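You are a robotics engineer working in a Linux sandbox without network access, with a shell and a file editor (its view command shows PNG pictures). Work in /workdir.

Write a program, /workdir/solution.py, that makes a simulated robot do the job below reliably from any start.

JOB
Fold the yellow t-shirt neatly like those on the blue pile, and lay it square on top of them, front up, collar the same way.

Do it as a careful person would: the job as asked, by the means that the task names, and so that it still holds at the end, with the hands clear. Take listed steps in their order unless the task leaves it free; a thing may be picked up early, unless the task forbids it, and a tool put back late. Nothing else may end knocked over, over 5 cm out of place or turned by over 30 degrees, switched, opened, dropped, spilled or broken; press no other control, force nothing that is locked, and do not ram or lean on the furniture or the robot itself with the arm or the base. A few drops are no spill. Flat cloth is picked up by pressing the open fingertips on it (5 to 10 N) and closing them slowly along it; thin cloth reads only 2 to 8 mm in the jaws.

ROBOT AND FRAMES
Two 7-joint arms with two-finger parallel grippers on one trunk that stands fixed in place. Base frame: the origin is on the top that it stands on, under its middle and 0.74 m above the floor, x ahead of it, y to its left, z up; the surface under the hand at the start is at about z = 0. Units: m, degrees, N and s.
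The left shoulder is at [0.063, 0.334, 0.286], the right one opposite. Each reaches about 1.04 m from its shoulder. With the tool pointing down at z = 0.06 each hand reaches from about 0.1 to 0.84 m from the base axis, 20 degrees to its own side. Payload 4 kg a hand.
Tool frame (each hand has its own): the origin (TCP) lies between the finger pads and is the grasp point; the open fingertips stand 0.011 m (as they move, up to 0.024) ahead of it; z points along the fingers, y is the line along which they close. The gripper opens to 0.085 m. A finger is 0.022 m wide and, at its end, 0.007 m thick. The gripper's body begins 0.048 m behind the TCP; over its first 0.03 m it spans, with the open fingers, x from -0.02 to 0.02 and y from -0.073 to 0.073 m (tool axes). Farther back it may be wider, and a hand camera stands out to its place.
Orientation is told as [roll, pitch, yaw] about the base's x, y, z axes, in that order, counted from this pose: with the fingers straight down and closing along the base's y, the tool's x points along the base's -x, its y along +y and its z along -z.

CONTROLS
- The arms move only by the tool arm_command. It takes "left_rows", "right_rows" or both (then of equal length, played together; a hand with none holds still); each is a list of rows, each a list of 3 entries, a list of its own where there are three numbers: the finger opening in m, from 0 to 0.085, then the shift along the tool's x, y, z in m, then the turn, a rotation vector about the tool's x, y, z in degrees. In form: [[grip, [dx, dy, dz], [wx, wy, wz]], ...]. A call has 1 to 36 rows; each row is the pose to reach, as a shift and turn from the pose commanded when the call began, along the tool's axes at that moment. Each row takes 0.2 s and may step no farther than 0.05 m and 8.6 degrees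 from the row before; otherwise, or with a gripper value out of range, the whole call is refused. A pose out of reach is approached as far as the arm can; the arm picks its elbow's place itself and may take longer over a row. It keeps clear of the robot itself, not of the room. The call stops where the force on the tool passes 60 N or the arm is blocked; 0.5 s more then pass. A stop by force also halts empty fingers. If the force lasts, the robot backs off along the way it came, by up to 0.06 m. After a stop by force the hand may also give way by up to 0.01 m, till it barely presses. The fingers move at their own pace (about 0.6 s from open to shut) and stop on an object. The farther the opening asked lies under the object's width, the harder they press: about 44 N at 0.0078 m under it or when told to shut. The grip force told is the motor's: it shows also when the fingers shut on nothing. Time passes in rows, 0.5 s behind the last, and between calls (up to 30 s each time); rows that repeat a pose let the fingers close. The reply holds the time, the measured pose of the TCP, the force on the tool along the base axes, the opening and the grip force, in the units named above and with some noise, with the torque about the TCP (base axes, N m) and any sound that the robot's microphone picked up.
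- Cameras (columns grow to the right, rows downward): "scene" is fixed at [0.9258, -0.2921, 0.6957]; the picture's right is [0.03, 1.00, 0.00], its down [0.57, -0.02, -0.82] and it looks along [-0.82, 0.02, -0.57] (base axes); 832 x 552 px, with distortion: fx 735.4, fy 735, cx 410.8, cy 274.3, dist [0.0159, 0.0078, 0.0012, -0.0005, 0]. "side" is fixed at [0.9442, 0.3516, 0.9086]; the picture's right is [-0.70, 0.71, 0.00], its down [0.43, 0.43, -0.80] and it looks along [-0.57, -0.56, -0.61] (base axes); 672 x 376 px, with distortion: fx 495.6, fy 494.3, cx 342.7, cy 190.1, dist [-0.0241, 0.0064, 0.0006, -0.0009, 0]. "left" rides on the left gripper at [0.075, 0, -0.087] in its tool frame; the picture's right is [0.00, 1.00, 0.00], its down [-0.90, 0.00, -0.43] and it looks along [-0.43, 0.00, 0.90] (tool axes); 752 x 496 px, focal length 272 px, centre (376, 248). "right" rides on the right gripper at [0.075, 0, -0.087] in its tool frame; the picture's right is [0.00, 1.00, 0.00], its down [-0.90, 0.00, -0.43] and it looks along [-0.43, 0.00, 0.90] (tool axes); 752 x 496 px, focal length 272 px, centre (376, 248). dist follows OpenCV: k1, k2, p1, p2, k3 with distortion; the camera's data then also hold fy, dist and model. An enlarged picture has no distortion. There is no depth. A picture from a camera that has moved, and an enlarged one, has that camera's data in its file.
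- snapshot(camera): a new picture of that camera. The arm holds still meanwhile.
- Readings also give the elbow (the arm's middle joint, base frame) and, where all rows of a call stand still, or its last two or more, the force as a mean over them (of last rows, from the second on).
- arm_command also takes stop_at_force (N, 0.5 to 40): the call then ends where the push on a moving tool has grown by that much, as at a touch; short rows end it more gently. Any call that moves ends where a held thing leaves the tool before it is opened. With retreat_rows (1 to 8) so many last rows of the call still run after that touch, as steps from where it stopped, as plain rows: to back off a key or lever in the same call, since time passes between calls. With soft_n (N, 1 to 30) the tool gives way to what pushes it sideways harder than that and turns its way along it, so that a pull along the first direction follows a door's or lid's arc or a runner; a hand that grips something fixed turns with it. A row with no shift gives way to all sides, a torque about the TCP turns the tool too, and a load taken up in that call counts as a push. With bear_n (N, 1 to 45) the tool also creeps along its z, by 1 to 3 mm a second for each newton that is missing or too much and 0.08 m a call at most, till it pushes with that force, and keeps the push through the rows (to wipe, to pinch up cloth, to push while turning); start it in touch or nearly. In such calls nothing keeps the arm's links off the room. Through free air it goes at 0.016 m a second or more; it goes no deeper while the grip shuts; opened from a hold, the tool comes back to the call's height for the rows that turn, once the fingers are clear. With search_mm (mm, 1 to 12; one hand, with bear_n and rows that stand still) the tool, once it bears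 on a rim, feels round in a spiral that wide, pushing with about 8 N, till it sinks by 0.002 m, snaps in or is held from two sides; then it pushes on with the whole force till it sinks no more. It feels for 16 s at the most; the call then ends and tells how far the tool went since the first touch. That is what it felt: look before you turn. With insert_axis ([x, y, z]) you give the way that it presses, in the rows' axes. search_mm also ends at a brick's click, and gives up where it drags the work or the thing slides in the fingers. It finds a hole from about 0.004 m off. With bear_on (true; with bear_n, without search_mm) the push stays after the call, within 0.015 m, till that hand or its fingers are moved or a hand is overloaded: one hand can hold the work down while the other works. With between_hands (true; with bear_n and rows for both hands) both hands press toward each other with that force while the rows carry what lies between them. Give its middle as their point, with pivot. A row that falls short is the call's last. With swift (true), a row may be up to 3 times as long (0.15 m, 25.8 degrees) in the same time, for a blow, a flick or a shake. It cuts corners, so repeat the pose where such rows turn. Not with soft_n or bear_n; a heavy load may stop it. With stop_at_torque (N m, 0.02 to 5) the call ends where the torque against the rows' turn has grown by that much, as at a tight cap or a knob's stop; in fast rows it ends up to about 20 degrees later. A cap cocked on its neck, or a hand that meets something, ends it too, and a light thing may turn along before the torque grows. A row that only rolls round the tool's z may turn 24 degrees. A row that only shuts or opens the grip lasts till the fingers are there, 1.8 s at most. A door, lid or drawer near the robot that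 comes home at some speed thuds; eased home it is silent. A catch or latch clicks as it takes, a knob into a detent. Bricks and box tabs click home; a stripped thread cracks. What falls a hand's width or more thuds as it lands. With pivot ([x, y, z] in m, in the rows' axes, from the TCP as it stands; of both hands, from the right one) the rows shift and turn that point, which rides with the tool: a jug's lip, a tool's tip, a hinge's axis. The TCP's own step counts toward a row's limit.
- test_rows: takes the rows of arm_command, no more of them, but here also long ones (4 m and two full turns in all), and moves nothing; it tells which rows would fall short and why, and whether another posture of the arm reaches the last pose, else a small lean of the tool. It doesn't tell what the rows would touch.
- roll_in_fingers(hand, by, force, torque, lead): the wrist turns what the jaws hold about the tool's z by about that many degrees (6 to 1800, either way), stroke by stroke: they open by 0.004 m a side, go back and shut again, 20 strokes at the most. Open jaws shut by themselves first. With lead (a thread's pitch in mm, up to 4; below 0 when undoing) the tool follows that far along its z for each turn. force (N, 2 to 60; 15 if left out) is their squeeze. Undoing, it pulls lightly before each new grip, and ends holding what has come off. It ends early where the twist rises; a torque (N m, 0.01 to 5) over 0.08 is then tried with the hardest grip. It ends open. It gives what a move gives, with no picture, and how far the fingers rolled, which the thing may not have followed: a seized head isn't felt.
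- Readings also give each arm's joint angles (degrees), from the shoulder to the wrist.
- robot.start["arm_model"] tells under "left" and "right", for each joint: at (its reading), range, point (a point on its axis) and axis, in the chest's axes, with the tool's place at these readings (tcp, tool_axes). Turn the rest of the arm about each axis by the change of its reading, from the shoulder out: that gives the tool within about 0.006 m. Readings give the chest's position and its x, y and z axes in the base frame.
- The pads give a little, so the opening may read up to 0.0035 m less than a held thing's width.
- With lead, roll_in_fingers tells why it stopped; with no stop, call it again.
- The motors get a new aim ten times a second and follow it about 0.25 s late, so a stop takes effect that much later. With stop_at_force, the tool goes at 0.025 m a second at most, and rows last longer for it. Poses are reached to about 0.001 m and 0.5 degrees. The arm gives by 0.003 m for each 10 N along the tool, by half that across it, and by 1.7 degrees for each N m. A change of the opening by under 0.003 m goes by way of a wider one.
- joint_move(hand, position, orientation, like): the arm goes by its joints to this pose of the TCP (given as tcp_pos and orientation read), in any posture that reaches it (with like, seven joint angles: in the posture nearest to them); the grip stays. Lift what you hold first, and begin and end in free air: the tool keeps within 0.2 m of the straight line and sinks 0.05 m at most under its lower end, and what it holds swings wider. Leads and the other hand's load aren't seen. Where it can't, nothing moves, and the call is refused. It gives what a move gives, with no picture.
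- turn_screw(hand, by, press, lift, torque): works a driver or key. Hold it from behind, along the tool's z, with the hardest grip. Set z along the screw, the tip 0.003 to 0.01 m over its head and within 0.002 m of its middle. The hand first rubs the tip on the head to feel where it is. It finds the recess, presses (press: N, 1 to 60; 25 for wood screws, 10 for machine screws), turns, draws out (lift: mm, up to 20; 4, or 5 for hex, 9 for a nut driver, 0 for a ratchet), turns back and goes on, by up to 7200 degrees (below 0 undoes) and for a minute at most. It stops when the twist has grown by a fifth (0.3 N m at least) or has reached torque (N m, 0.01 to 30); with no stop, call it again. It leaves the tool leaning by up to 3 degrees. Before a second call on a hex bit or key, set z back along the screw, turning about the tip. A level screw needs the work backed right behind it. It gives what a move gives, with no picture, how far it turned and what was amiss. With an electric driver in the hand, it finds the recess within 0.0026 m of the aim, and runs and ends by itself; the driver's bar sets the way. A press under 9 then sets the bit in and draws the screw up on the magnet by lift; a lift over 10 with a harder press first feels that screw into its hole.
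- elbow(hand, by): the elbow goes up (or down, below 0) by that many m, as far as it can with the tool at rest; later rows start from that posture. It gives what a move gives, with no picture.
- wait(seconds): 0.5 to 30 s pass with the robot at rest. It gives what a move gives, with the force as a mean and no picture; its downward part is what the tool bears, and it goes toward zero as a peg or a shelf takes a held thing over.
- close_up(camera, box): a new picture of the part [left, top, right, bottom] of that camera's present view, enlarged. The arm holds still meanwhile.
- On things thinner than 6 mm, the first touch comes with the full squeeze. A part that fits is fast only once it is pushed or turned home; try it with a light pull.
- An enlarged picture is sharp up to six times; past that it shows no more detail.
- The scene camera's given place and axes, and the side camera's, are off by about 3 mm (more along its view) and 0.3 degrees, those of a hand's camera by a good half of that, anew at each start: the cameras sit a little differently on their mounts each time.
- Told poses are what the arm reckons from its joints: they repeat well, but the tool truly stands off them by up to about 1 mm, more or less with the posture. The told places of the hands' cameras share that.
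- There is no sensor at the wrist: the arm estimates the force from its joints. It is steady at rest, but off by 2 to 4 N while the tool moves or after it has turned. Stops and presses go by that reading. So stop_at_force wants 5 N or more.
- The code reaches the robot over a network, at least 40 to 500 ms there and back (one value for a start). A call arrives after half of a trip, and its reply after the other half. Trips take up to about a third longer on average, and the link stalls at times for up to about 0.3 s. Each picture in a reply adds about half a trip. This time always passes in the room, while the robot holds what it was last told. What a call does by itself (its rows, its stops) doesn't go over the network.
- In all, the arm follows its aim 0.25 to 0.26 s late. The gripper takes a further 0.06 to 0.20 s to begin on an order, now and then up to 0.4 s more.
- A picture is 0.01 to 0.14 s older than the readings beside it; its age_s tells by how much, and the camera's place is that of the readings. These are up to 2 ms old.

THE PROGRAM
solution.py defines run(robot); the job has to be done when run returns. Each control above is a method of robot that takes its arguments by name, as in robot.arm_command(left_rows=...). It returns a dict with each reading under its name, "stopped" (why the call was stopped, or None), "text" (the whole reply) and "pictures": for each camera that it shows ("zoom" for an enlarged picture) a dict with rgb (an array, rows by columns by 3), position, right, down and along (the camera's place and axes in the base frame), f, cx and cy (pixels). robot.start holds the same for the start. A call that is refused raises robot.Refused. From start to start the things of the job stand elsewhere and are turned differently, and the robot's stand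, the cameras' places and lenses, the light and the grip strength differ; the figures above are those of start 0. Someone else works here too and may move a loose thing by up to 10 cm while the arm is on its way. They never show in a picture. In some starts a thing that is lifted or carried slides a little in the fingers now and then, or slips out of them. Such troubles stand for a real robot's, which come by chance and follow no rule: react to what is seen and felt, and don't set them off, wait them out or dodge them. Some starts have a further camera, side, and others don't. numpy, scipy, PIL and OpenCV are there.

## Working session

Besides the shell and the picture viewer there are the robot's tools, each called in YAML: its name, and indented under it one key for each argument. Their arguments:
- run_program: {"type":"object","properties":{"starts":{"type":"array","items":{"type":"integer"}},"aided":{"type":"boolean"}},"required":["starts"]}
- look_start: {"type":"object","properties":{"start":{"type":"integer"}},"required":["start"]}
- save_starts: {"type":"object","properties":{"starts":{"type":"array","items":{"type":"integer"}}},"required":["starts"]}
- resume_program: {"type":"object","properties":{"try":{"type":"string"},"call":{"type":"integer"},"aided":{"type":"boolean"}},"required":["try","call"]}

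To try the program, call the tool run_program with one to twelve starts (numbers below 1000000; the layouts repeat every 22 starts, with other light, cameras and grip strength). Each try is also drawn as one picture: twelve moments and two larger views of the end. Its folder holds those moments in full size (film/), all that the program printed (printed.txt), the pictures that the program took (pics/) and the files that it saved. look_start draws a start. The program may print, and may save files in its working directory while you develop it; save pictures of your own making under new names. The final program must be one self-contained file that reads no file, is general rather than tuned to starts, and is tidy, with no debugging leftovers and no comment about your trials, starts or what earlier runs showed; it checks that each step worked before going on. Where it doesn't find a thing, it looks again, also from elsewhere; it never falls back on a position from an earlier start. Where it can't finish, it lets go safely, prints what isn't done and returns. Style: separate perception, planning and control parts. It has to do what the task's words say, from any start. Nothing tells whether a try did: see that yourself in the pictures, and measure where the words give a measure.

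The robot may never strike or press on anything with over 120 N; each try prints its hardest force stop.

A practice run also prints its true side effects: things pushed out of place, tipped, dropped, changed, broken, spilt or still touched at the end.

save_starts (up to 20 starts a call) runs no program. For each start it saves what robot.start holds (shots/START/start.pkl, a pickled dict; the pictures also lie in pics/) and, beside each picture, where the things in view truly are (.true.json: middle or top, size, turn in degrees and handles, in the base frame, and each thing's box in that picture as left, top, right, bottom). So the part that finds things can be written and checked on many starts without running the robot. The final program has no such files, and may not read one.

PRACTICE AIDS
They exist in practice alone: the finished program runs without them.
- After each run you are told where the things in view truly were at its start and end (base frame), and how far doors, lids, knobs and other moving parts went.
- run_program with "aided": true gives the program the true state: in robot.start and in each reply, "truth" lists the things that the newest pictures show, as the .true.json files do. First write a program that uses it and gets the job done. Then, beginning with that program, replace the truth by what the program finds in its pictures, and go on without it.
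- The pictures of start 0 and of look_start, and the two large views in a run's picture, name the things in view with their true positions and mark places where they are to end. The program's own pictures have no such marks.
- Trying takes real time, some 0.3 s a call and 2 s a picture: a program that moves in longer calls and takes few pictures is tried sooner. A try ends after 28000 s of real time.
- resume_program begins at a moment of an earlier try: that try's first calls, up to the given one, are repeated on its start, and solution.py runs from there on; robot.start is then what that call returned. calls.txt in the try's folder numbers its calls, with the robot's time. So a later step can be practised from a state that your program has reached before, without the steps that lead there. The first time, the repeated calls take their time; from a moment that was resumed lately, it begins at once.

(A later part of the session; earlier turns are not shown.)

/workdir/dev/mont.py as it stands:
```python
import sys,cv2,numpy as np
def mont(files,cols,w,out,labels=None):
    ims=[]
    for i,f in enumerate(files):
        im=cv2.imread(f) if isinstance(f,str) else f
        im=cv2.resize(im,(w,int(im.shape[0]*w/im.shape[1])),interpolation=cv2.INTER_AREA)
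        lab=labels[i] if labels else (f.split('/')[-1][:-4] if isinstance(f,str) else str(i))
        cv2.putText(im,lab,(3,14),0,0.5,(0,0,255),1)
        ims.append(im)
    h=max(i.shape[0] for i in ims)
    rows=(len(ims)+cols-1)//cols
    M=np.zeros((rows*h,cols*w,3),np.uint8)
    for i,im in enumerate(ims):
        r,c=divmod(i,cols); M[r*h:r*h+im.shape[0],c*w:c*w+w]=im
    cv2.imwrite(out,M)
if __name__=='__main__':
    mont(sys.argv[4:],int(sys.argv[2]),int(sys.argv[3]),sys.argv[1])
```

View /workdir/dev/m.png

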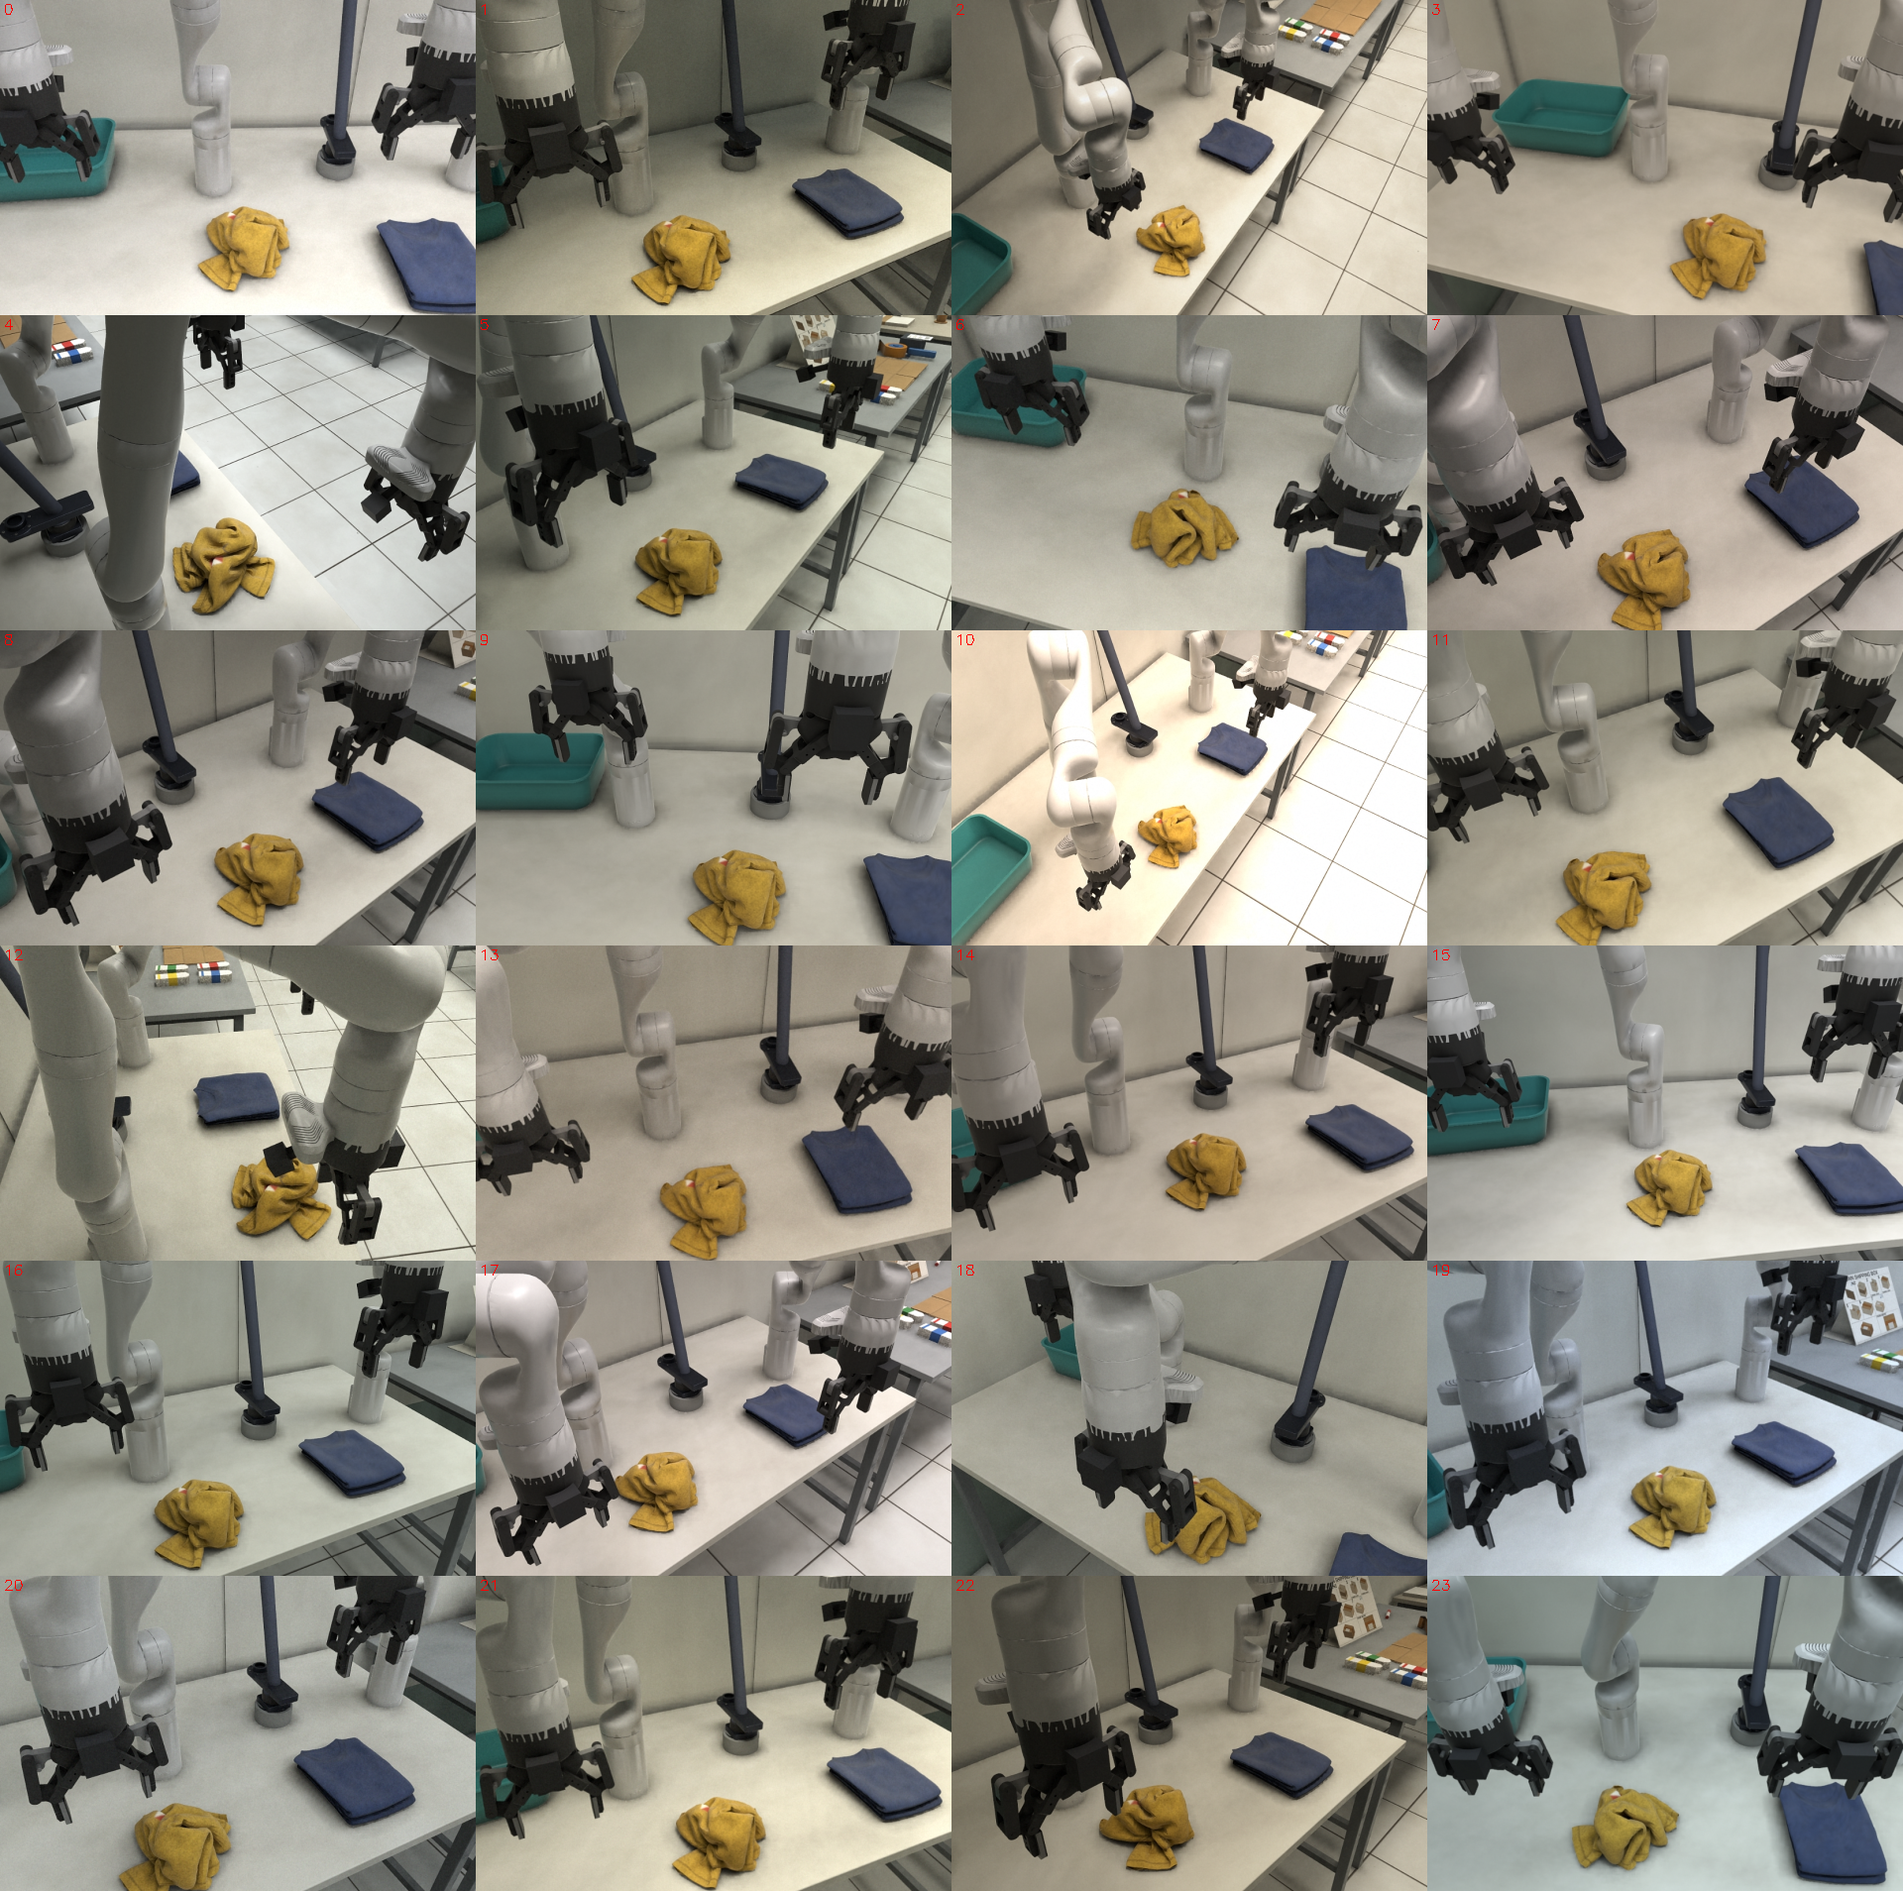

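```bash
cd /workdir && cat > dev/geo.py <<'E'
import numpy as np, cv2, json, pickle
def project(cam,P):
    d=np.asarray(P,float)-np.asarray(cam['position'])
    z=d@np.asarray(cam['along']); zz=np.where(z>1e-3,z,1e-3)
    x=d@np.asarray(cam['right'])/zz; y=d@np.asarray(cam['down'])/zz
    if cam.get('dist') is not None:
        k1,k2,p1,p2,k3=cam['dist']; r2=np.minimum(x*x+y*y,2); s=1+k1*r2+k2*r2*r2+k3*r2**3
        x,y=x*s+2*p1*x*y+p2*(r2+2*x*x),y*s+p1*(r2+2*y*y)+2*p2*x*y
    u=cam['f']*x+cam['cx']; v=cam.get('fy',cam['f'])*y+cam['cy']
    u=np.where(z>1e-3,u,-1e4)
    return np.stack([u,v],-1)
def ortho(cam,x0=-0.3,x1=0.7,y0=-1.1,y1=0.7,res=0.002,z=0):
    X,Y=np.meshgrid(np.arange(x0,x1,res),np.arange(y0,y1,res),indexing='ij')
    uv=project(cam,np.stack([X,Y,np.full_like(X,z)],-1)).astype(np.float32)
    return cv2.remap(cam['rgb'],uv[...,0]-.5,uv[...,1]-.5,cv2.INTER_LINEAR)
def load(p):
    c=json.load(open(p[:-4]+'.json')); c={k:(np.array(v) if isinstance(v,list) else v) for k,v in c.items()}; c['rgb']=cv2.imread(p)[...,::-1].copy(); return c
E
python3 -c "
import sys;sys.path.insert(0,'dev')
from geo import *
from mont import mont
ims=[];labs=[]
for s in [0,2,4,7,11,18]:
    d=pickle.load(open(f'shots/{s}/start.pkl','rb'))
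    for c in ['scene','side','right']:
        o=ortho(d['pictures'][c])[...,::-1].copy()
        for x in np.arange(-0.3,0.7,0.1): cv2.line(o,(0,int((x+.3)/.002)),(900,int((x+.3)/.002)),(0,255,0) if abs(x)>1e-3 else (0,0,255),1)
        for y in np.arange(-1.1,0.7,0.1): cv2.line(o,(int((y+1.1)/.002),0),(int((y+1.1)/.002),500),(0,255,0) if abs(y)>1e-3 else (0,0,255),1)
        ims.append(o);labs.append(f'{s} {c}')
mont(ims,3,660,'dev/m.png',labs)
for i in range(22):
    t=json.load(open(f'shots/{i}/pics/000_scene.true.json'))['things'][0]
    c=np.array(t['centre']);n=np.array(t['neck'])-c;oc=np.array(t['own_corners'])-c
    a=np.arctan2(oc[3,1],oc[3,0]);R=np.array([[np.cos(a),np.sin(a)],[-np.sin(a),np.cos(a)]])
    print(i,round(np.degrees(a)),np.round(oc[:,:2]@R.T,3).tolist(),np.round(R@n[:2],3))
"
```

```text
0 -66 [[0.003, 0.047], [-0.011, 0.007], [-0.08, -0.032], [0.104, 0.0]] [ 0.004 -0.055]
1 -90 [[0.003, 0.046], [-0.011, 0.007], [-0.08, -0.031], [0.105, -0.0]] [ 0.004 -0.055]
2 -85 [[0.004, 0.047], [-0.011, 0.007], [-0.079, -0.032], [0.104, -0.0]] [ 0.004 -0.055]
3 -60 [[0.003, 0.046], [-0.011, 0.007], [-0.079, -0.032], [0.105, 0.0]] [ 0.004 -0.055]
4 -72 [[0.003, 0.046], [-0.011, 0.007], [-0.08, -0.031], [0.104, 0.0]] [ 0.004 -0.055]
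5 -102 [[0.003, 0.046], [-0.011, 0.007], [-0.079, -0.031], [0.104, 0.0]] [ 0.004 -0.055]
6 -103 [[0.004, 0.046], [-0.011, 0.007], [-0.079, -0.031], [0.105, -0.0]] [ 0.004 -0.055]
7 -71 [[0.003, 0.046], [-0.011, 0.007], [-0.08, -0.033], [0.104, 0.0]] [ 0.004 -0.055]
8 -89 [[0.003, 0.046], [-0.011, 0.007], [-0.079, -0.031], [0.105, 0.0]] [ 0.003 -0.055]
9 -57 [[0.004, 0.046], [-0.011, 0.007], [-0.079, -0.032], [0.105, 0.0]] [ 0.005 -0.055]
10 -93 [[0.003, 0.046], [-0.01, 0.007], [-0.079, -0.032], [0.105, -0.0]] [ 0.004 -0.055]
11 -87 [[0.003, 0.046], [-0.012, 0.007], [-0.08, -0.031], [0.104, 0.0]] [ 0.004 -0.055]
12 -72 [[0.003, 0.046], [-0.011, 0.007], [-0.079, -0.033], [0.104, 0.0]] [ 0.004 -0.055]
13 -56 [[0.004, 0.046], [-0.011, 0.007], [-0.079, -0.033], [0.104, -0.0]] [ 0.005 -0.055]
14 -86 [[0.004, 0.047], [-0.011, 0.008], [-0.08, -0.031], [0.104, 0.0]] [ 0.004 -0.054]
15 -72 [[0.003, 0.046], [-0.011, 0.007], [-0.079, -0.031], [0.105, 0.0]] [ 0.004 -0.056]
16 -73 [[0.003, 0.046], [-0.011, 0.008], [-0.079, -0.032], [0.104, 0.0]] [ 0.004 -0.056]
17 -72 [[0.003, 0.046], [-0.011, 0.007], [-0.079, -0.033], [0.104, -0.0]] [ 0.004 -0.055]
18 -67 [[0.003, 0.046], [-0.011, 0.007], [-0.079, -0.032], [0.104, -0.0]] [ 0.004 -0.055]
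19 -95 [[0.003, 0.046], [-0.012, 0.007], [-0.08, -0.031], [0.104, 0.0]] [ 0.003 -0.055]
20 -89 [[0.003, 0.046], [-0.011, 0.007], [-0.08, -0.031], [0.104, 0.0]] [ 0.004 -0.055]
21 -82 [[0.004, 0.046], [-0.011, 0.007], [-0.079, -0.032], [0.105, 0.0]] [ 0.005 -0.055]
```

View /workdir/dev/m.png

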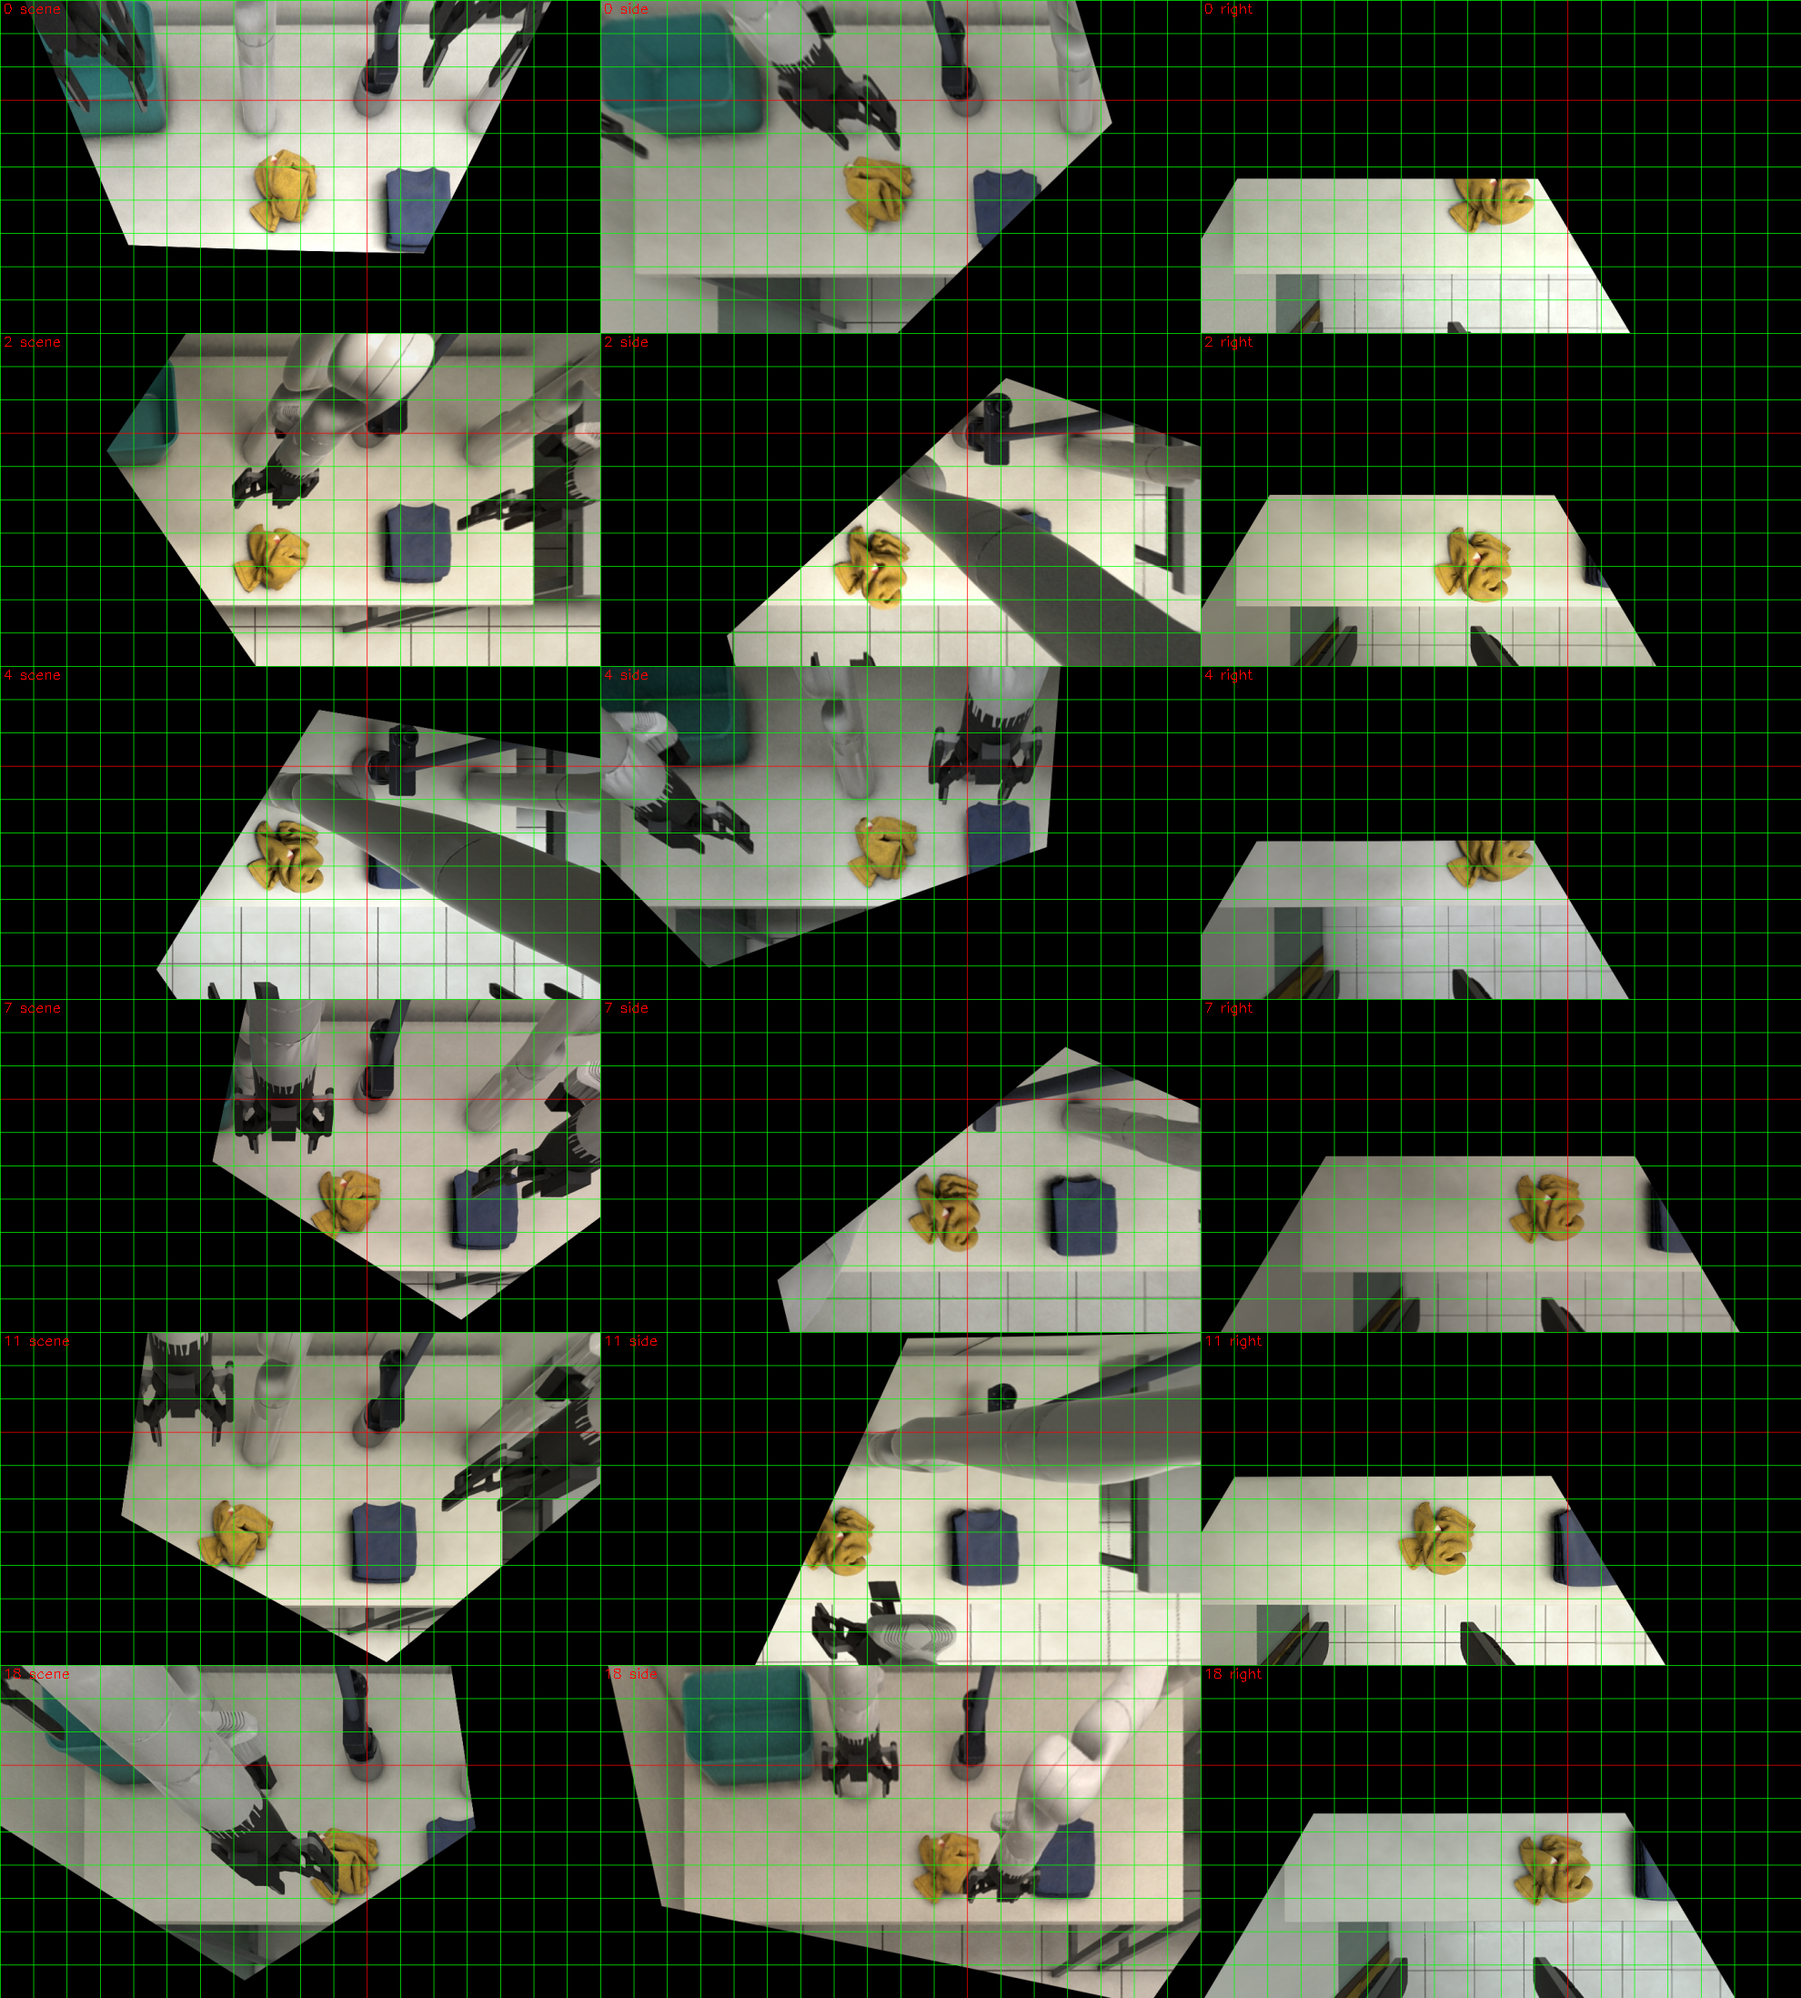

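```bash
cd /workdir && cat > dev/base.py <<'E'
import time, json, pickle
import numpy as np
import cv2
from scipy.spatial.transform import Rotation, Slerp

HANDS = ("left", "right")
DOWN = np.diag([-1.0, 1.0, -1.0])
OPEN = 0.085


def orient(roll=0.0, pitch=0.0, yaw=0.0):
    return Rotation.from_euler("xyz", [roll, pitch, yaw], degrees=True).as_matrix() @ DOWN


def axes(z, y):
    z = np.asarray(z, float); z = z / np.linalg.norm(z)
    y = np.asarray(y, float); y = y - z * (y @ z); y /= np.linalg.norm(y)
    return np.column_stack([np.cross(y, z), y, z])


def angle_between(a, b):
    return np.degrees(Rotation.from_matrix(a.T @ b).magnitude())


class Arms:
    def __init__(self, robot):
        self.robot = robot
        self.last = robot.start
        self.pos, self.rot, self.grip = {}, {}, {}
        for h in HANDS:
            self.sync(h)
            gap = self.last[h + "_finger_gap"]
            self.grip[h] = 0.0 if self.last[h + "_grasp_force"] > 5 else min(gap, OPEN)

    def sync(self, h):
        self.pos[h] = np.array(self.last[h + "_tcp_pos"], float)
        self.rot[h] = orient(*self.last[h + "_orientation"])

    def log(self, tag):
        r = self.last
        print(f"[{tag}] t={r['clock']:.1f} wall={time.time()-T0:.0f} stop={r['stopped']}")
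        for h in HANDS:
            print("   ", h[0], r[h + "_tcp_pos"], r[h + "_orientation"], "F", r[h + "_ft_force"], "gap", r[h + "_finger_gap"], r[h + "_grasp_force"], "q", r[h + "_joint angles"], "err %.3f" % np.linalg.norm(self.pos[h] - r[h + "_tcp_pos"]))
        extra = [l for l in r["text"].split("\n") if not l.startswith(("left_", "right_", "chest", "clock"))]
        if extra: print("    ", extra)

    def play(self, paths, tag="", **opts):
        n = max(len(p) for p in paths.values())
        paths = {h: list(p) + [p[-1]] * (n - len(p)) for h, p in paths.items()}
        for i in range(0, n, 36):
            args = {}
            for h, p in paths.items():
                R0, p0 = self.rot[h], self.pos[h]
                args[h + "_rows"] = [[float(g), (R0.T @ (q - p0)).tolist(), Rotation.from_matrix(R0.T @ R).as_rotvec(degrees=True).tolist()] for q, R, g in p[i:i + 36]]
            self.last = self.robot.arm_command(**args, **opts)
            for h, p in paths.items():
                q, R, g = p[i:i + 36][-1]
                self.pos[h], self.rot[h], self.grip[h] = np.array(q), R, g
            self.log(tag)
            for h in paths:
                if self.last["stopped"] or "bear_n" in opts or np.linalg.norm(self.pos[h] - self.last[h + "_tcp_pos"]) > 0.006 or angle_between(self.rot[h], orient(*self.last[h + "_orientation"])) > 2:
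                    self.sync(h)
            if self.last["stopped"]:
                break
        return self.last

    def move(self, *legs, step=0.04, turn=8.0, hold=0, tag="", **opts):
        """legs: dicts hand -> (pos|None, rot|None, grip|None)"""
        hands = {h for leg in legs for h in leg if h in HANDS}
        cur = {h: (self.pos[h], self.rot[h], self.grip[h]) for h in hands}
        paths = {h: [] for h in hands}
        for leg in legs:
            goal = {h: tuple(c if g is None else g for c, g in zip(cur[h], leg.get(h, (None,) * 3))) for h in hands}
            n = max(max(np.linalg.norm(np.asarray(goal[h][0]) - cur[h][0]) / leg.get("step", step), angle_between(goal[h][1], cur[h][1]) / turn) for h in hands)
            n = max(leg.get("rows", 1), int(np.ceil(n)))
            for h in hands:
                sl = Slerp([0, 1], Rotation.from_matrix([cur[h][1], goal[h][1]]))
                for k in range(1, n + 1):
                    t = k / n
                    paths[h].append((cur[h][0] + t * (np.asarray(goal[h][0]) - cur[h][0]), sl(t).as_matrix(), cur[h][2] + t * (goal[h][2] - cur[h][2])))
                cur[h] = (np.asarray(goal[h][0], float), goal[h][1], goal[h][2])
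        for h in hands:
            paths[h] += [paths[h][-1]] * hold
        return self.play(paths, tag=tag, **opts)

    def snap(self, *cams):
        out = []
        for c in cams:
            r = self.robot.snapshot(camera=c)
            out.append(r["pictures"][c])
            if "truth" in r and c == cams[0]:
                tr = r["truth"]; tr = tr["things"] if isinstance(tr, dict) else tr
                print("   truth", [{k: v for k, v in t.items() if k not in ("box", "name")} for t in tr if "yellow" in t["name"]])
        return out

T0 = time.time()
E
cat > dev/e1.py <<'E'

def run(robot):
    a = Arms(robot)
    print(robot.start.get("truth"))
    r = a.move({"right": ([0.33, -0.26, 0.30], orient(0, 25.6, 0), None), "left": ([0.42, 0.13, 0.25], orient(0, 25.6, 0), None)}, tag="look")
    print(r["text"], list(r["pictures"]))
    a.snap("right", "left")
    robot.close_up(camera="right", box=[256, 110, 496, 330])
    robot.close_up(camera="left", box=[256, 60, 496, 310])
    # sleeve
    a.move({"right": ([0.34, -0.32, 0.10], orient(0, 0, 0), 0.05), "left": ([0.42, 0.2, 0.35], orient(0, 0, 0), None)}, tag="above")
    a.move({"right": ([0.335, -0.325, 0.10], orient(0, 0, -40), 0.05)}, {"right": ([0.335, -0.325, 0.035], None, 0.05)}, tag="down")
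    a.move({"right": ([0.335, -0.325, 0.0], None, 0.05)}, step=0.005, stop_at_force=6, tag="touch")
    a.snap("right")
    a.move({"right": (None, None, 0.05), "rows": 3}, {"right": (None, None, 0.0), "rows": 10}, hold=2, bear_n=7, tag="pinch")
    a.snap("right")
    a.move({"right": ([0.335, -0.325, 0.15], None, None)}, tag="lift")
    a.snap("scene", "right")
    a.move({"right": ([0.36, -0.25, 0.45], orient(0, 0, 0), None)}, {"right": ([0.40, -0.2, 0.75], orient(60, 0, 0), None)}, tag="lift2")
    a.snap("scene", "side", "right")
    a.move({"left": ([0.42, 0.2, 0.35], orient(-90, 0, 0), None)}, tag="leftlook")
    a.snap("left")
E
cat dev/base.py dev/e1.py > solution.py
```

```text
(no output)
```

run_program:
  starts: [0]
  aided: true

```text
start 0: the program ran to its end; ended at 29 s after 20 calls; force stops 0; side effects: te shirt is still touched; picture: runs/003_start0/film.png
truly, at the start (base frame, m): yellow t-shirt middle [0.286, -0.252, 0.035], its own corners (two of the hem, then the upper outer ends) [[0.33, -0.236, 0.003], [0.288, -0.239, 0.001], [0.225, -0.192, 0.001], [0.328, -0.347, 0.001]], the middle of its top edge [0.237, -0.278, 0.007], 21% lying open; folded blue t-shirt middle [0.339, 0.125, 0.031], turned 91.0 degrees; folded blue t-shirt middle [0.34, 0.133, 0.01], turned 89.0 degrees
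truly, at the end (base frame, m): yellow t-shirt middle [0.356, -0.219, 0.29], its own corners (two of the hem, then the upper outer ends) [[0.301, -0.273, 0.219], [0.39, -0.211, 0.071], [0.346, -0.227, 0.1], [0.385, -0.226, 0.517]], the middle of its top edge [0.308, -0.265, 0.315], 13% lying open; folded blue t-shirt middle [0.339, 0.125, 0.031], turned 91.0 degrees; folded blue t-shirt middle [0.34, 0.133, 0.01], turned 89.0 degrees
002]], 'top_z': 0.108, 'own_corners': [[0.33, -0.236, 0.003], [0.288, -0.239, 0.001], [0.225, -0.192, 0.001], [0.345, -0.332, 0.002]], 'lies_open': 0.2, 'neck': [0.237, -0.278, 0.006]}]
[lift] t=20.3 wall=260 stop=None
    l [0.4202, 0.2001, 0.3496] [0.1, 0.2, -0.2] F [-0.9, 0.1, 1.1] gap 0.0853 0.0 q [8.2, 10.6, -14.1, 87.2, 2.6, 82.7, 157.8] err 0.000
    r [0.3341, -0.3251, 0.1483] [0.1, 0.0, -40.2] F [-0.4, -0.7, -0.4] gap 0.004 43.8 q [64.7, 32.7, 91.0, 132.1, -40.8, 56.2, -168.1] err 0.002
     ["right joints allow a turn about the tool's z of: [50.0, -360.0]"]
   truth [{'centre': [0.288, -0.255, 0.048], 'corners': [[0.188, -0.26, 0.007], [0.355, -0.347, 0.097], [0.369, -0.217, 0.002], [0.208, -0.165, 0.011]], 'top_z': 0.145, 'own_corners': [[0.331, -0.236, 0.003], [0.288, -0.239, 0.001], [0.225, -0.192, 0.001], [0.343, -0.332, 0.125]], 'lies_open': 0.2, 'neck': [0.245, -0.294, 0.006]}]
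[lift2] t=24.3 wall=315 stop=None
    l [0.4201, 0.2, 0.3499] [0.1, 0.1, -0.2] F [-0.8, -1.1, 0.9] gap 0.0853 0.0 q [8.2, 10.5, -14.1, 87.3, 2.6, 82.7, 157.8] err 0.000
    r [0.3729, -0.2338, 0.5401] [18.6, -0.4, 0.2] F [0.0, 1.3, 0.6] gap 0.004 43.4 q [71.2, 7.9, 88.2, 64.6, -29.3, 117.4, -175.6] err 0.214
     ['right hand out of reach, approached as far as the arm can: row 11 (row 11: joint 6, 7 at its end (1 is at the shoulder); short by 0.021 m and 4.0 degrees)', "right joints allow a turn about the tool's z of: [0.0, -360.0]"]
   truth [{'centre': [0.358, -0.225, 0.29], 'corners': [[0.278, -0.224, 0.136], [0.414, -0.289, 0.188], [0.452, -0.245, 0.145], [0.32, -0.135, 0.154]], 'top_z': 0.537, 'own_corners': [[0.316, -0.281, 0.219], [0.39, -0.217, 0.072], [0.355, -0.241, 0.1], [0.385, -0.226, 0.517]], 'lies_open': 0.12, 'neck': [0.315, -0.271, 0.315]}]
[leftlook] t=28.9 wall=370 stop=None
    l [0.4199, 0.1997, 0.3499] [-90.0, -0.1, -0.2] F [-2.1, -1.2, -0.1] gap 0.0853 0.1 q [-69.5, 85.5, -95.5, 112.9, -3.2, 46.5, 175.5] err 0.000
    r [0.3728, -0.234, 0.5401] [18.6, -0.4, 0.2] F [0.6, 0.4, -0.9] gap 0.004 43.5 q [71.3, 7.9, 88.3, 64.6, -29.3, 117.4, -175.5] err 0.000
     ["left joints allow a turn about the tool's z of: [70.0, -360.0]"]
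   truth [{'centre': [0.355, -0.219, 0.29], 'corners': [[0.284, -0.171, 0.173], [0.302, -0.284, 0.22], [0.432, -0.28, 0.166], [0.34, -0.117, 0.157]], 'top_z': 0.537, 'own_corners': [[0.3, -0.272, 0.22], [0.39, -0.211, 0.071], [0.345, -0.226, 0.099], [0.385, -0.226, 0.517]], 'lies_open': 0.13, 'neck': [0.308, -0.265, 0.315]}]
```

```bash
cd /workdir; ls -R runs/003_start0; cat runs/003_start0/printed.txt | head -120; cat runs/003_start0/calls.txt | cut -c1-200
```

```text
runs/003_start0:
calls.txt
film
film.png
pics
printed.txt
solution.py

runs/003_start0/film:
00_0s.png
01_0s.png
02_5s.png
03_5s.png
04_18s.png
05_18s.png
06_20s.png
07_20s.png
08_24s.png
09_24s.png
10_29s.png
11_29s.png

runs/003_start0/pics:
000_left.json
000_left.png
000_right.json
000_right.png
000_scene.json
000_scene.png
000_side.json
000_side.png
002_right.json
002_right.png
003_left.json
003_left.png
004_zoom.json
004_zoom.png
005_zoom.json
005_zoom.png
010_right.json
010_right.png
013_right.json
013_right.png
015_scene.json
015_scene.png
016_right.json
016_right.png
018_scene.json
018_scene.png
019_side.json
019_side.png
020_right.json
020_right.png
022_left.json
022_left.png
[{'name': 'yellow t-shirt', 'centre': [0.286, -0.252, 0.035], 'corners': [[0.198, -0.325, 0.001], [0.35, -0.347, 0.002], [0.365, -0.208, 0.002], [0.208, -0.166, 0.011]], 'top_z': 0.117, 'own_corners': [[0.33, -0.236, 0.003], [0.288, -0.239, 0.001], [0.225, -0.192, 0.001], [0.328, -0.347, 0.001]], 'lies_open': 0.21, 'neck': [0.237, -0.278, 0.007]}, {'name': 'folded blue t-shirt', 'centre': [0.339, 0.125, 0.031], 'size': [0.189, 0.229, 0.021], 'yaw': 91.0, 'tilt': 0, 'foot_top_z': [0.021, 0.042]}, {'name': 'folded blue t-shirt', 'centre': [0.34, 0.133, 0.01], 'size': [0.189, 0.229, 0.021], 'yaw': 89.0, 'tilt': 0, 'foot_top_z':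 [-0.002, 0.022]}]
[look] t=2.3 wall=4 stop=None
    l [0.4198, 0.1304, 0.2499] [-0.1, 25.5, -0.1] F [1.4, -1.3, 2.1] gap 0.0853 0.0 q [13.7, 35.0, -14.5, 75.1, -3.2, 93.5, 153.2] err 0.000
    r [0.3302, -0.2596, 0.3003] [0.0, 25.4, 0.1] F [0.0, 1.2, -0.4] gap 0.0853 0.0 q [42.9, 18.6, 44.7, 95.9, -11.6, 96.4, -175.3] err 0.001
     ["left joints allow a turn about the tool's z of: [70.0, -360.0]", "right joints allow a turn about the tool's z of: [0.0, -360.0]"]
clock: 2.3
left_tcp_pos: [0.4198, 0.1304, 0.2499]
left_orientation: [-0.1, 25.5, -0.1]
left_ft_force: [1.4, -1.3, 2.1]
left_moment: [0.37, -0.2, -0.14]
left_finger_gap: 0.0853
left_grasp_force: 0.0
left_joint angles: [13.7, 35.0, -14.5, 75.1, -3.2, 93.5, 153.2]
left_elbow: [0.2948, 0.2789, 0.6308]
right_tcp_pos: [0.3302, -0.2596, 0.3003]
right_orientation: [0.0, 25.4, 0.1]
right_ft_force: [0.0, 1.2, -0.4]
right_moment: [-0.21, 0.15, 0.07]
right_finger_gap: 0.0853
right_grasp_force: 0.0
right_joint angles: [42.9, 18.6, 44.7, 95.9, -11.6, 96.4, -175.3]
right_elbow: [0.1659, -0.241, 0.6831]
left joints allow a turn about the tool's z of: [70.0, -360.0]
right joints allow a turn about the tool's z of: [0.0, -360.0]
chest position: [-0.0002, -0.0001, 0.286]
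chest axes: [[1.0, 0.0001, 0.0], [-0.0001, 1.0, 0.0], [0.0, 0.0, 1.0]] []
   truth [{'centre': [0.286, -0.252, 0.035], 'corners': [[0.198, -0.325, 0.001], [0.35, -0.347, 0.002], [0.365, -0.208, 0.002], [0.208, -0.166, 0.011]], 'top_z': 0.117, 'own_corners': [[0.33, -0.236, 0.003], [0.288, -0.239, 0.001], [0.225, -0.192, 0.001], [0.328, -0.347, 0.001]], 'lies_open': 0.21, 'neck': [0.237, -0.278, 0.007]}]
[above] t=5.5 wall=22 stop=None
    l [0.4201, 0.2006, 0.3501] [0.0, 0.0, -0.2] F [-0.8, -0.7, 0.6] gap 0.0853 0.0 q [8.1, 10.4, -14.1, 87.4, 2.5, 82.6, 157.9] err 0.001
    r [0.3396, -0.3199, 0.0999] [0.2, 0.3, -0.2] F [-0.6, -0.5, -1.7] gap 0.0504 0.1 q [36.6, 21.7, 44.6, 134.5, -28.6, 33.3, -149.7] err 0.000
     ["left joints allow a turn about the tool's z of: [20.0, -340.0]", "right joints allow a turn about the tool's z of: [90.0, -360.0]"]
[down] t=7.6 wall=47 stop=None
    l [0.42, 0.2001, 0.3498] [0.1, 0.1, -0.2] F [-1.3, 0.4, 1.7] gap 0.0853 0.0 q [8.2, 10.5, -14.1, 87.3, 2.6, 82.6, 157.8] err 0.000
    r [0.3355, -0.3249, 0.0353] [-0.1, 0.1, -40.2] F [-1.0, -2.8, -1.6] gap 0.0504 0.0 q [36.5, 37.3, 49.6, 139.2, -64.0, 30.8, -153.2] err 0.001
     ["right joints allow a turn about the tool's z of: [30.0, -360.0]"]
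[touch] t=9.3 wall=72 stop=stopped in row 5 (right hand): the force on the tool changed by as much as was asked; the commanded pose now lies on the row's line, as far along as the tool got
    l [0.4201, 0.2001, 0.3498] [0.1, 0.1, -0.2] F [-1.2, -0.7, 1.6] gap 0.0853 0.1 q [8.2, 10.5, -14.1, 87.3, 2.6, 82.7, 157.8] err 0.000
    r [0.3349, -0.3247, 0.0232] [0.1, 0.1, -40.2] F [-1.8, 0.7, 1.8] gap 0.0504 0.1 q [34.0, 38.8, 46.3, 139.7, -69.3, 29.1, -148.4] err 0.023
     ["right joints allow a turn about the tool's z of: [30.0, -360.0]", "stopped in row 5 (right hand): the force on the tool changed by as much as was asked; the commanded pose now lies on the row's line, as far along as the tool got"]
   truth [{'centre': [0.287, -0.252, 0.034], 'corners': [[0.198, -0.325, 0.001], [0.356, -0.343, 0.002], [0.365, -0.208, 0.002], [0.208, -0.166, 0.011]], 'top_z': 0.109, 'own_corners': [[0.33, -0.236, 0.003], [0.288, -0.239, 0.001], [0.225, -0.192, 0.001], [0.329, -0.346, 0.001]], 'lies_open': 0.21, 'neck': [0.237, -0.278, 0.007]}]
[pinch] t=18.5 wall=228 stop=None
    l [0.4201, 0.2001, 0.3498] [0.1, 0.1, -0.2] F [-1.4, -0.9, 1.4] gap 0.0853 0.1 q [8.2, 10.5, -14.1, 87.3, 2.6, 82.7, 157.8] err 0.000
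    r [0.3363, -0.3243, 0.0263] [0.3, -0.1, -40.2] F [-0.2, 0.6, 7.2] gap 0.006 4.7 q [34.4, 38.3, 46.8, 139.7, -68.5, 29.3, -149.2] err 0.003
     ["right joints allow a turn about the tool's z of: [30.0, -360.0]"]
   truth [{'centre': [0.285, -0.254, 0.034], 'corners': [[0.208, -0.166, 0.011], [0.207, -0.335, 0.006], [0.359, -0.341, 0.006], [0.357, -0.199, 0.002]], 'top_z': 0.108, 'own_corners': [[0.33, -0.236, 0.003], [0.288, -0.239, 0.001], [0.225, -0.192, 0.001], [0.345, -0.332, 0.002]], 'lies_open': 0.2, 'neck': [0.237, -0.278, 0.006]}]
[lift] t=20.3 wall=260 stop=None
    l [0.4202, 0.2001, 0.3496] [0.1, 0.2, -0.2] F [-0.9, 0.1, 1.1] gap 0.0853 0.0 q [8.2, 10.6, -14.1, 87.2, 2.6, 82.7, 157.8] err 0.000
    r [0.3341, -0.3251, 0.1483] [0.1, 0.0, -40.2] F [-0.4, -0.7, -0.4] gap 0.004 43.8 q [64.7, 32.7, 91.0, 132.1, -40.8, 56.2, -168.1] err 0.002
     ["right joints allow a turn about the tool's z of: [50.0, -360.0]"]
   truth [{'centre': [0.288, -0.255, 0.048], 'corners': [[0.188, -0.26, 0.007], [0.355, -0.347, 0.097], [0.369, -0.217, 0.002], [0.208, -0.165, 0.011]], 'top_z': 0.145, 'own_corners': [[0.331, -0.236, 0.003], [0.288, -0.239, 0.001], [0.225, -0.192, 0.001], [0.343, -0.332, 0.125]], 'lies_open': 0.2, 'neck': [0.245, -0.294, 0.006]}]
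[lift2] t=24.3 wall=315 stop=None
    l [0.4201, 0.2, 0.3499] [0.1, 0.1, -0.2] F [-0.8, -1.1, 0.9] gap 0.0853 0.0 q [8.2, 10.5, -14.1, 87.3, 2.6, 82.7, 157.8] err 0.000
    r [0.3729, -0.2338, 0.5401] [18.6, -0.4, 0.2] F [0.0, 1.3, 0.6] gap 0.004 43.4 q [71.2, 7.9, 88.2, 64.6, -29.3, 117.4, -175.6] err 0.214
     ['right hand out of reach, approached as far as the arm can: row 11 (row 11: joint 6, 7 at its end (1 is at the shoulder); short by 0.021 m and 4.0 degrees)', "right joints allow a turn about the tool's z of: [0.0, -360.0]"]
   truth [{'centre': [0.358, -0.225, 0.29], 'corners': [[0.278, -0.224, 0.136], [0.414, -0.289, 0.188], [0.452, -0.245, 0.145], [0.32, -0.135, 0.154]], 'top_z': 0.537, 'own_corners': [[0.316, -0.281, 0.219], [0.39, -0.217, 0.072], [0.355, -0.241, 0.1], [0.385, -0.226, 0.517]], 'lies_open': 0.12, 'neck': [0.315, -0.271, 0.315]}]
[leftlook] t=28.9 wall=370 stop=None
    l [0.4199, 0.1997, 0.3499] [-90.0, -0.1, -0.2] F [-2.1, -1.2, -0.1] gap 0.0853 0.1 q [-69.5, 85.5, -95.5, 112.9, -3.2, 46.5, 175.5] err 0.000
    r [0.3728, -0.234, 0.5401] [18.6, -0.4, 0.2] F [0.6, 0.4, -0.9] gap 0.004 43.5 q [71.3, 7.9, 88.3, 64.6, -29.3, 117.4, -175.5] err 0.000
     ["left joints allow a turn about the tool's z of: [70.0, -360.0]"]
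   truth [{'centre': [0.355, -0.219, 0.29], 'corners': [[0.284, -0.171, 0.173], [0.302, -0.284, 0.22], [0.432, -0.28, 0.166], [0.34, -0.117, 0.157]], 'top_z': 0.537, 'own_corners': [[0.3, -0.272, 0.22], [0.39, -0.211, 0.071], [0.345, -0.226, 0.099], [0.385, -0.226, 0.517]], 'lies_open': 0.13, 'neck': [0.308, -0.265, 0.315]}]
1 2.3 s arm_command
2 2.5 s snapshot
3 2.8 s snapshot
4 3.1 s close_up
5 3.5 s close_up
6 5.5 s arm_command
7 7.6 s arm_command
8 9.3 s arm_command
9 9.5 s snapshot
10 18.5 s arm_command
11 18.7 s snapshot
12 20.3 s arm_command
13 20.5 s snapshot
14 20.8 s snapshot
15 24.3 s arm_command
16 24.5 s snapshot
17 24.8 s snapshot
18 25.1 s snapshot
19 28.9 s arm_command
20 29.1 s snapshot
```

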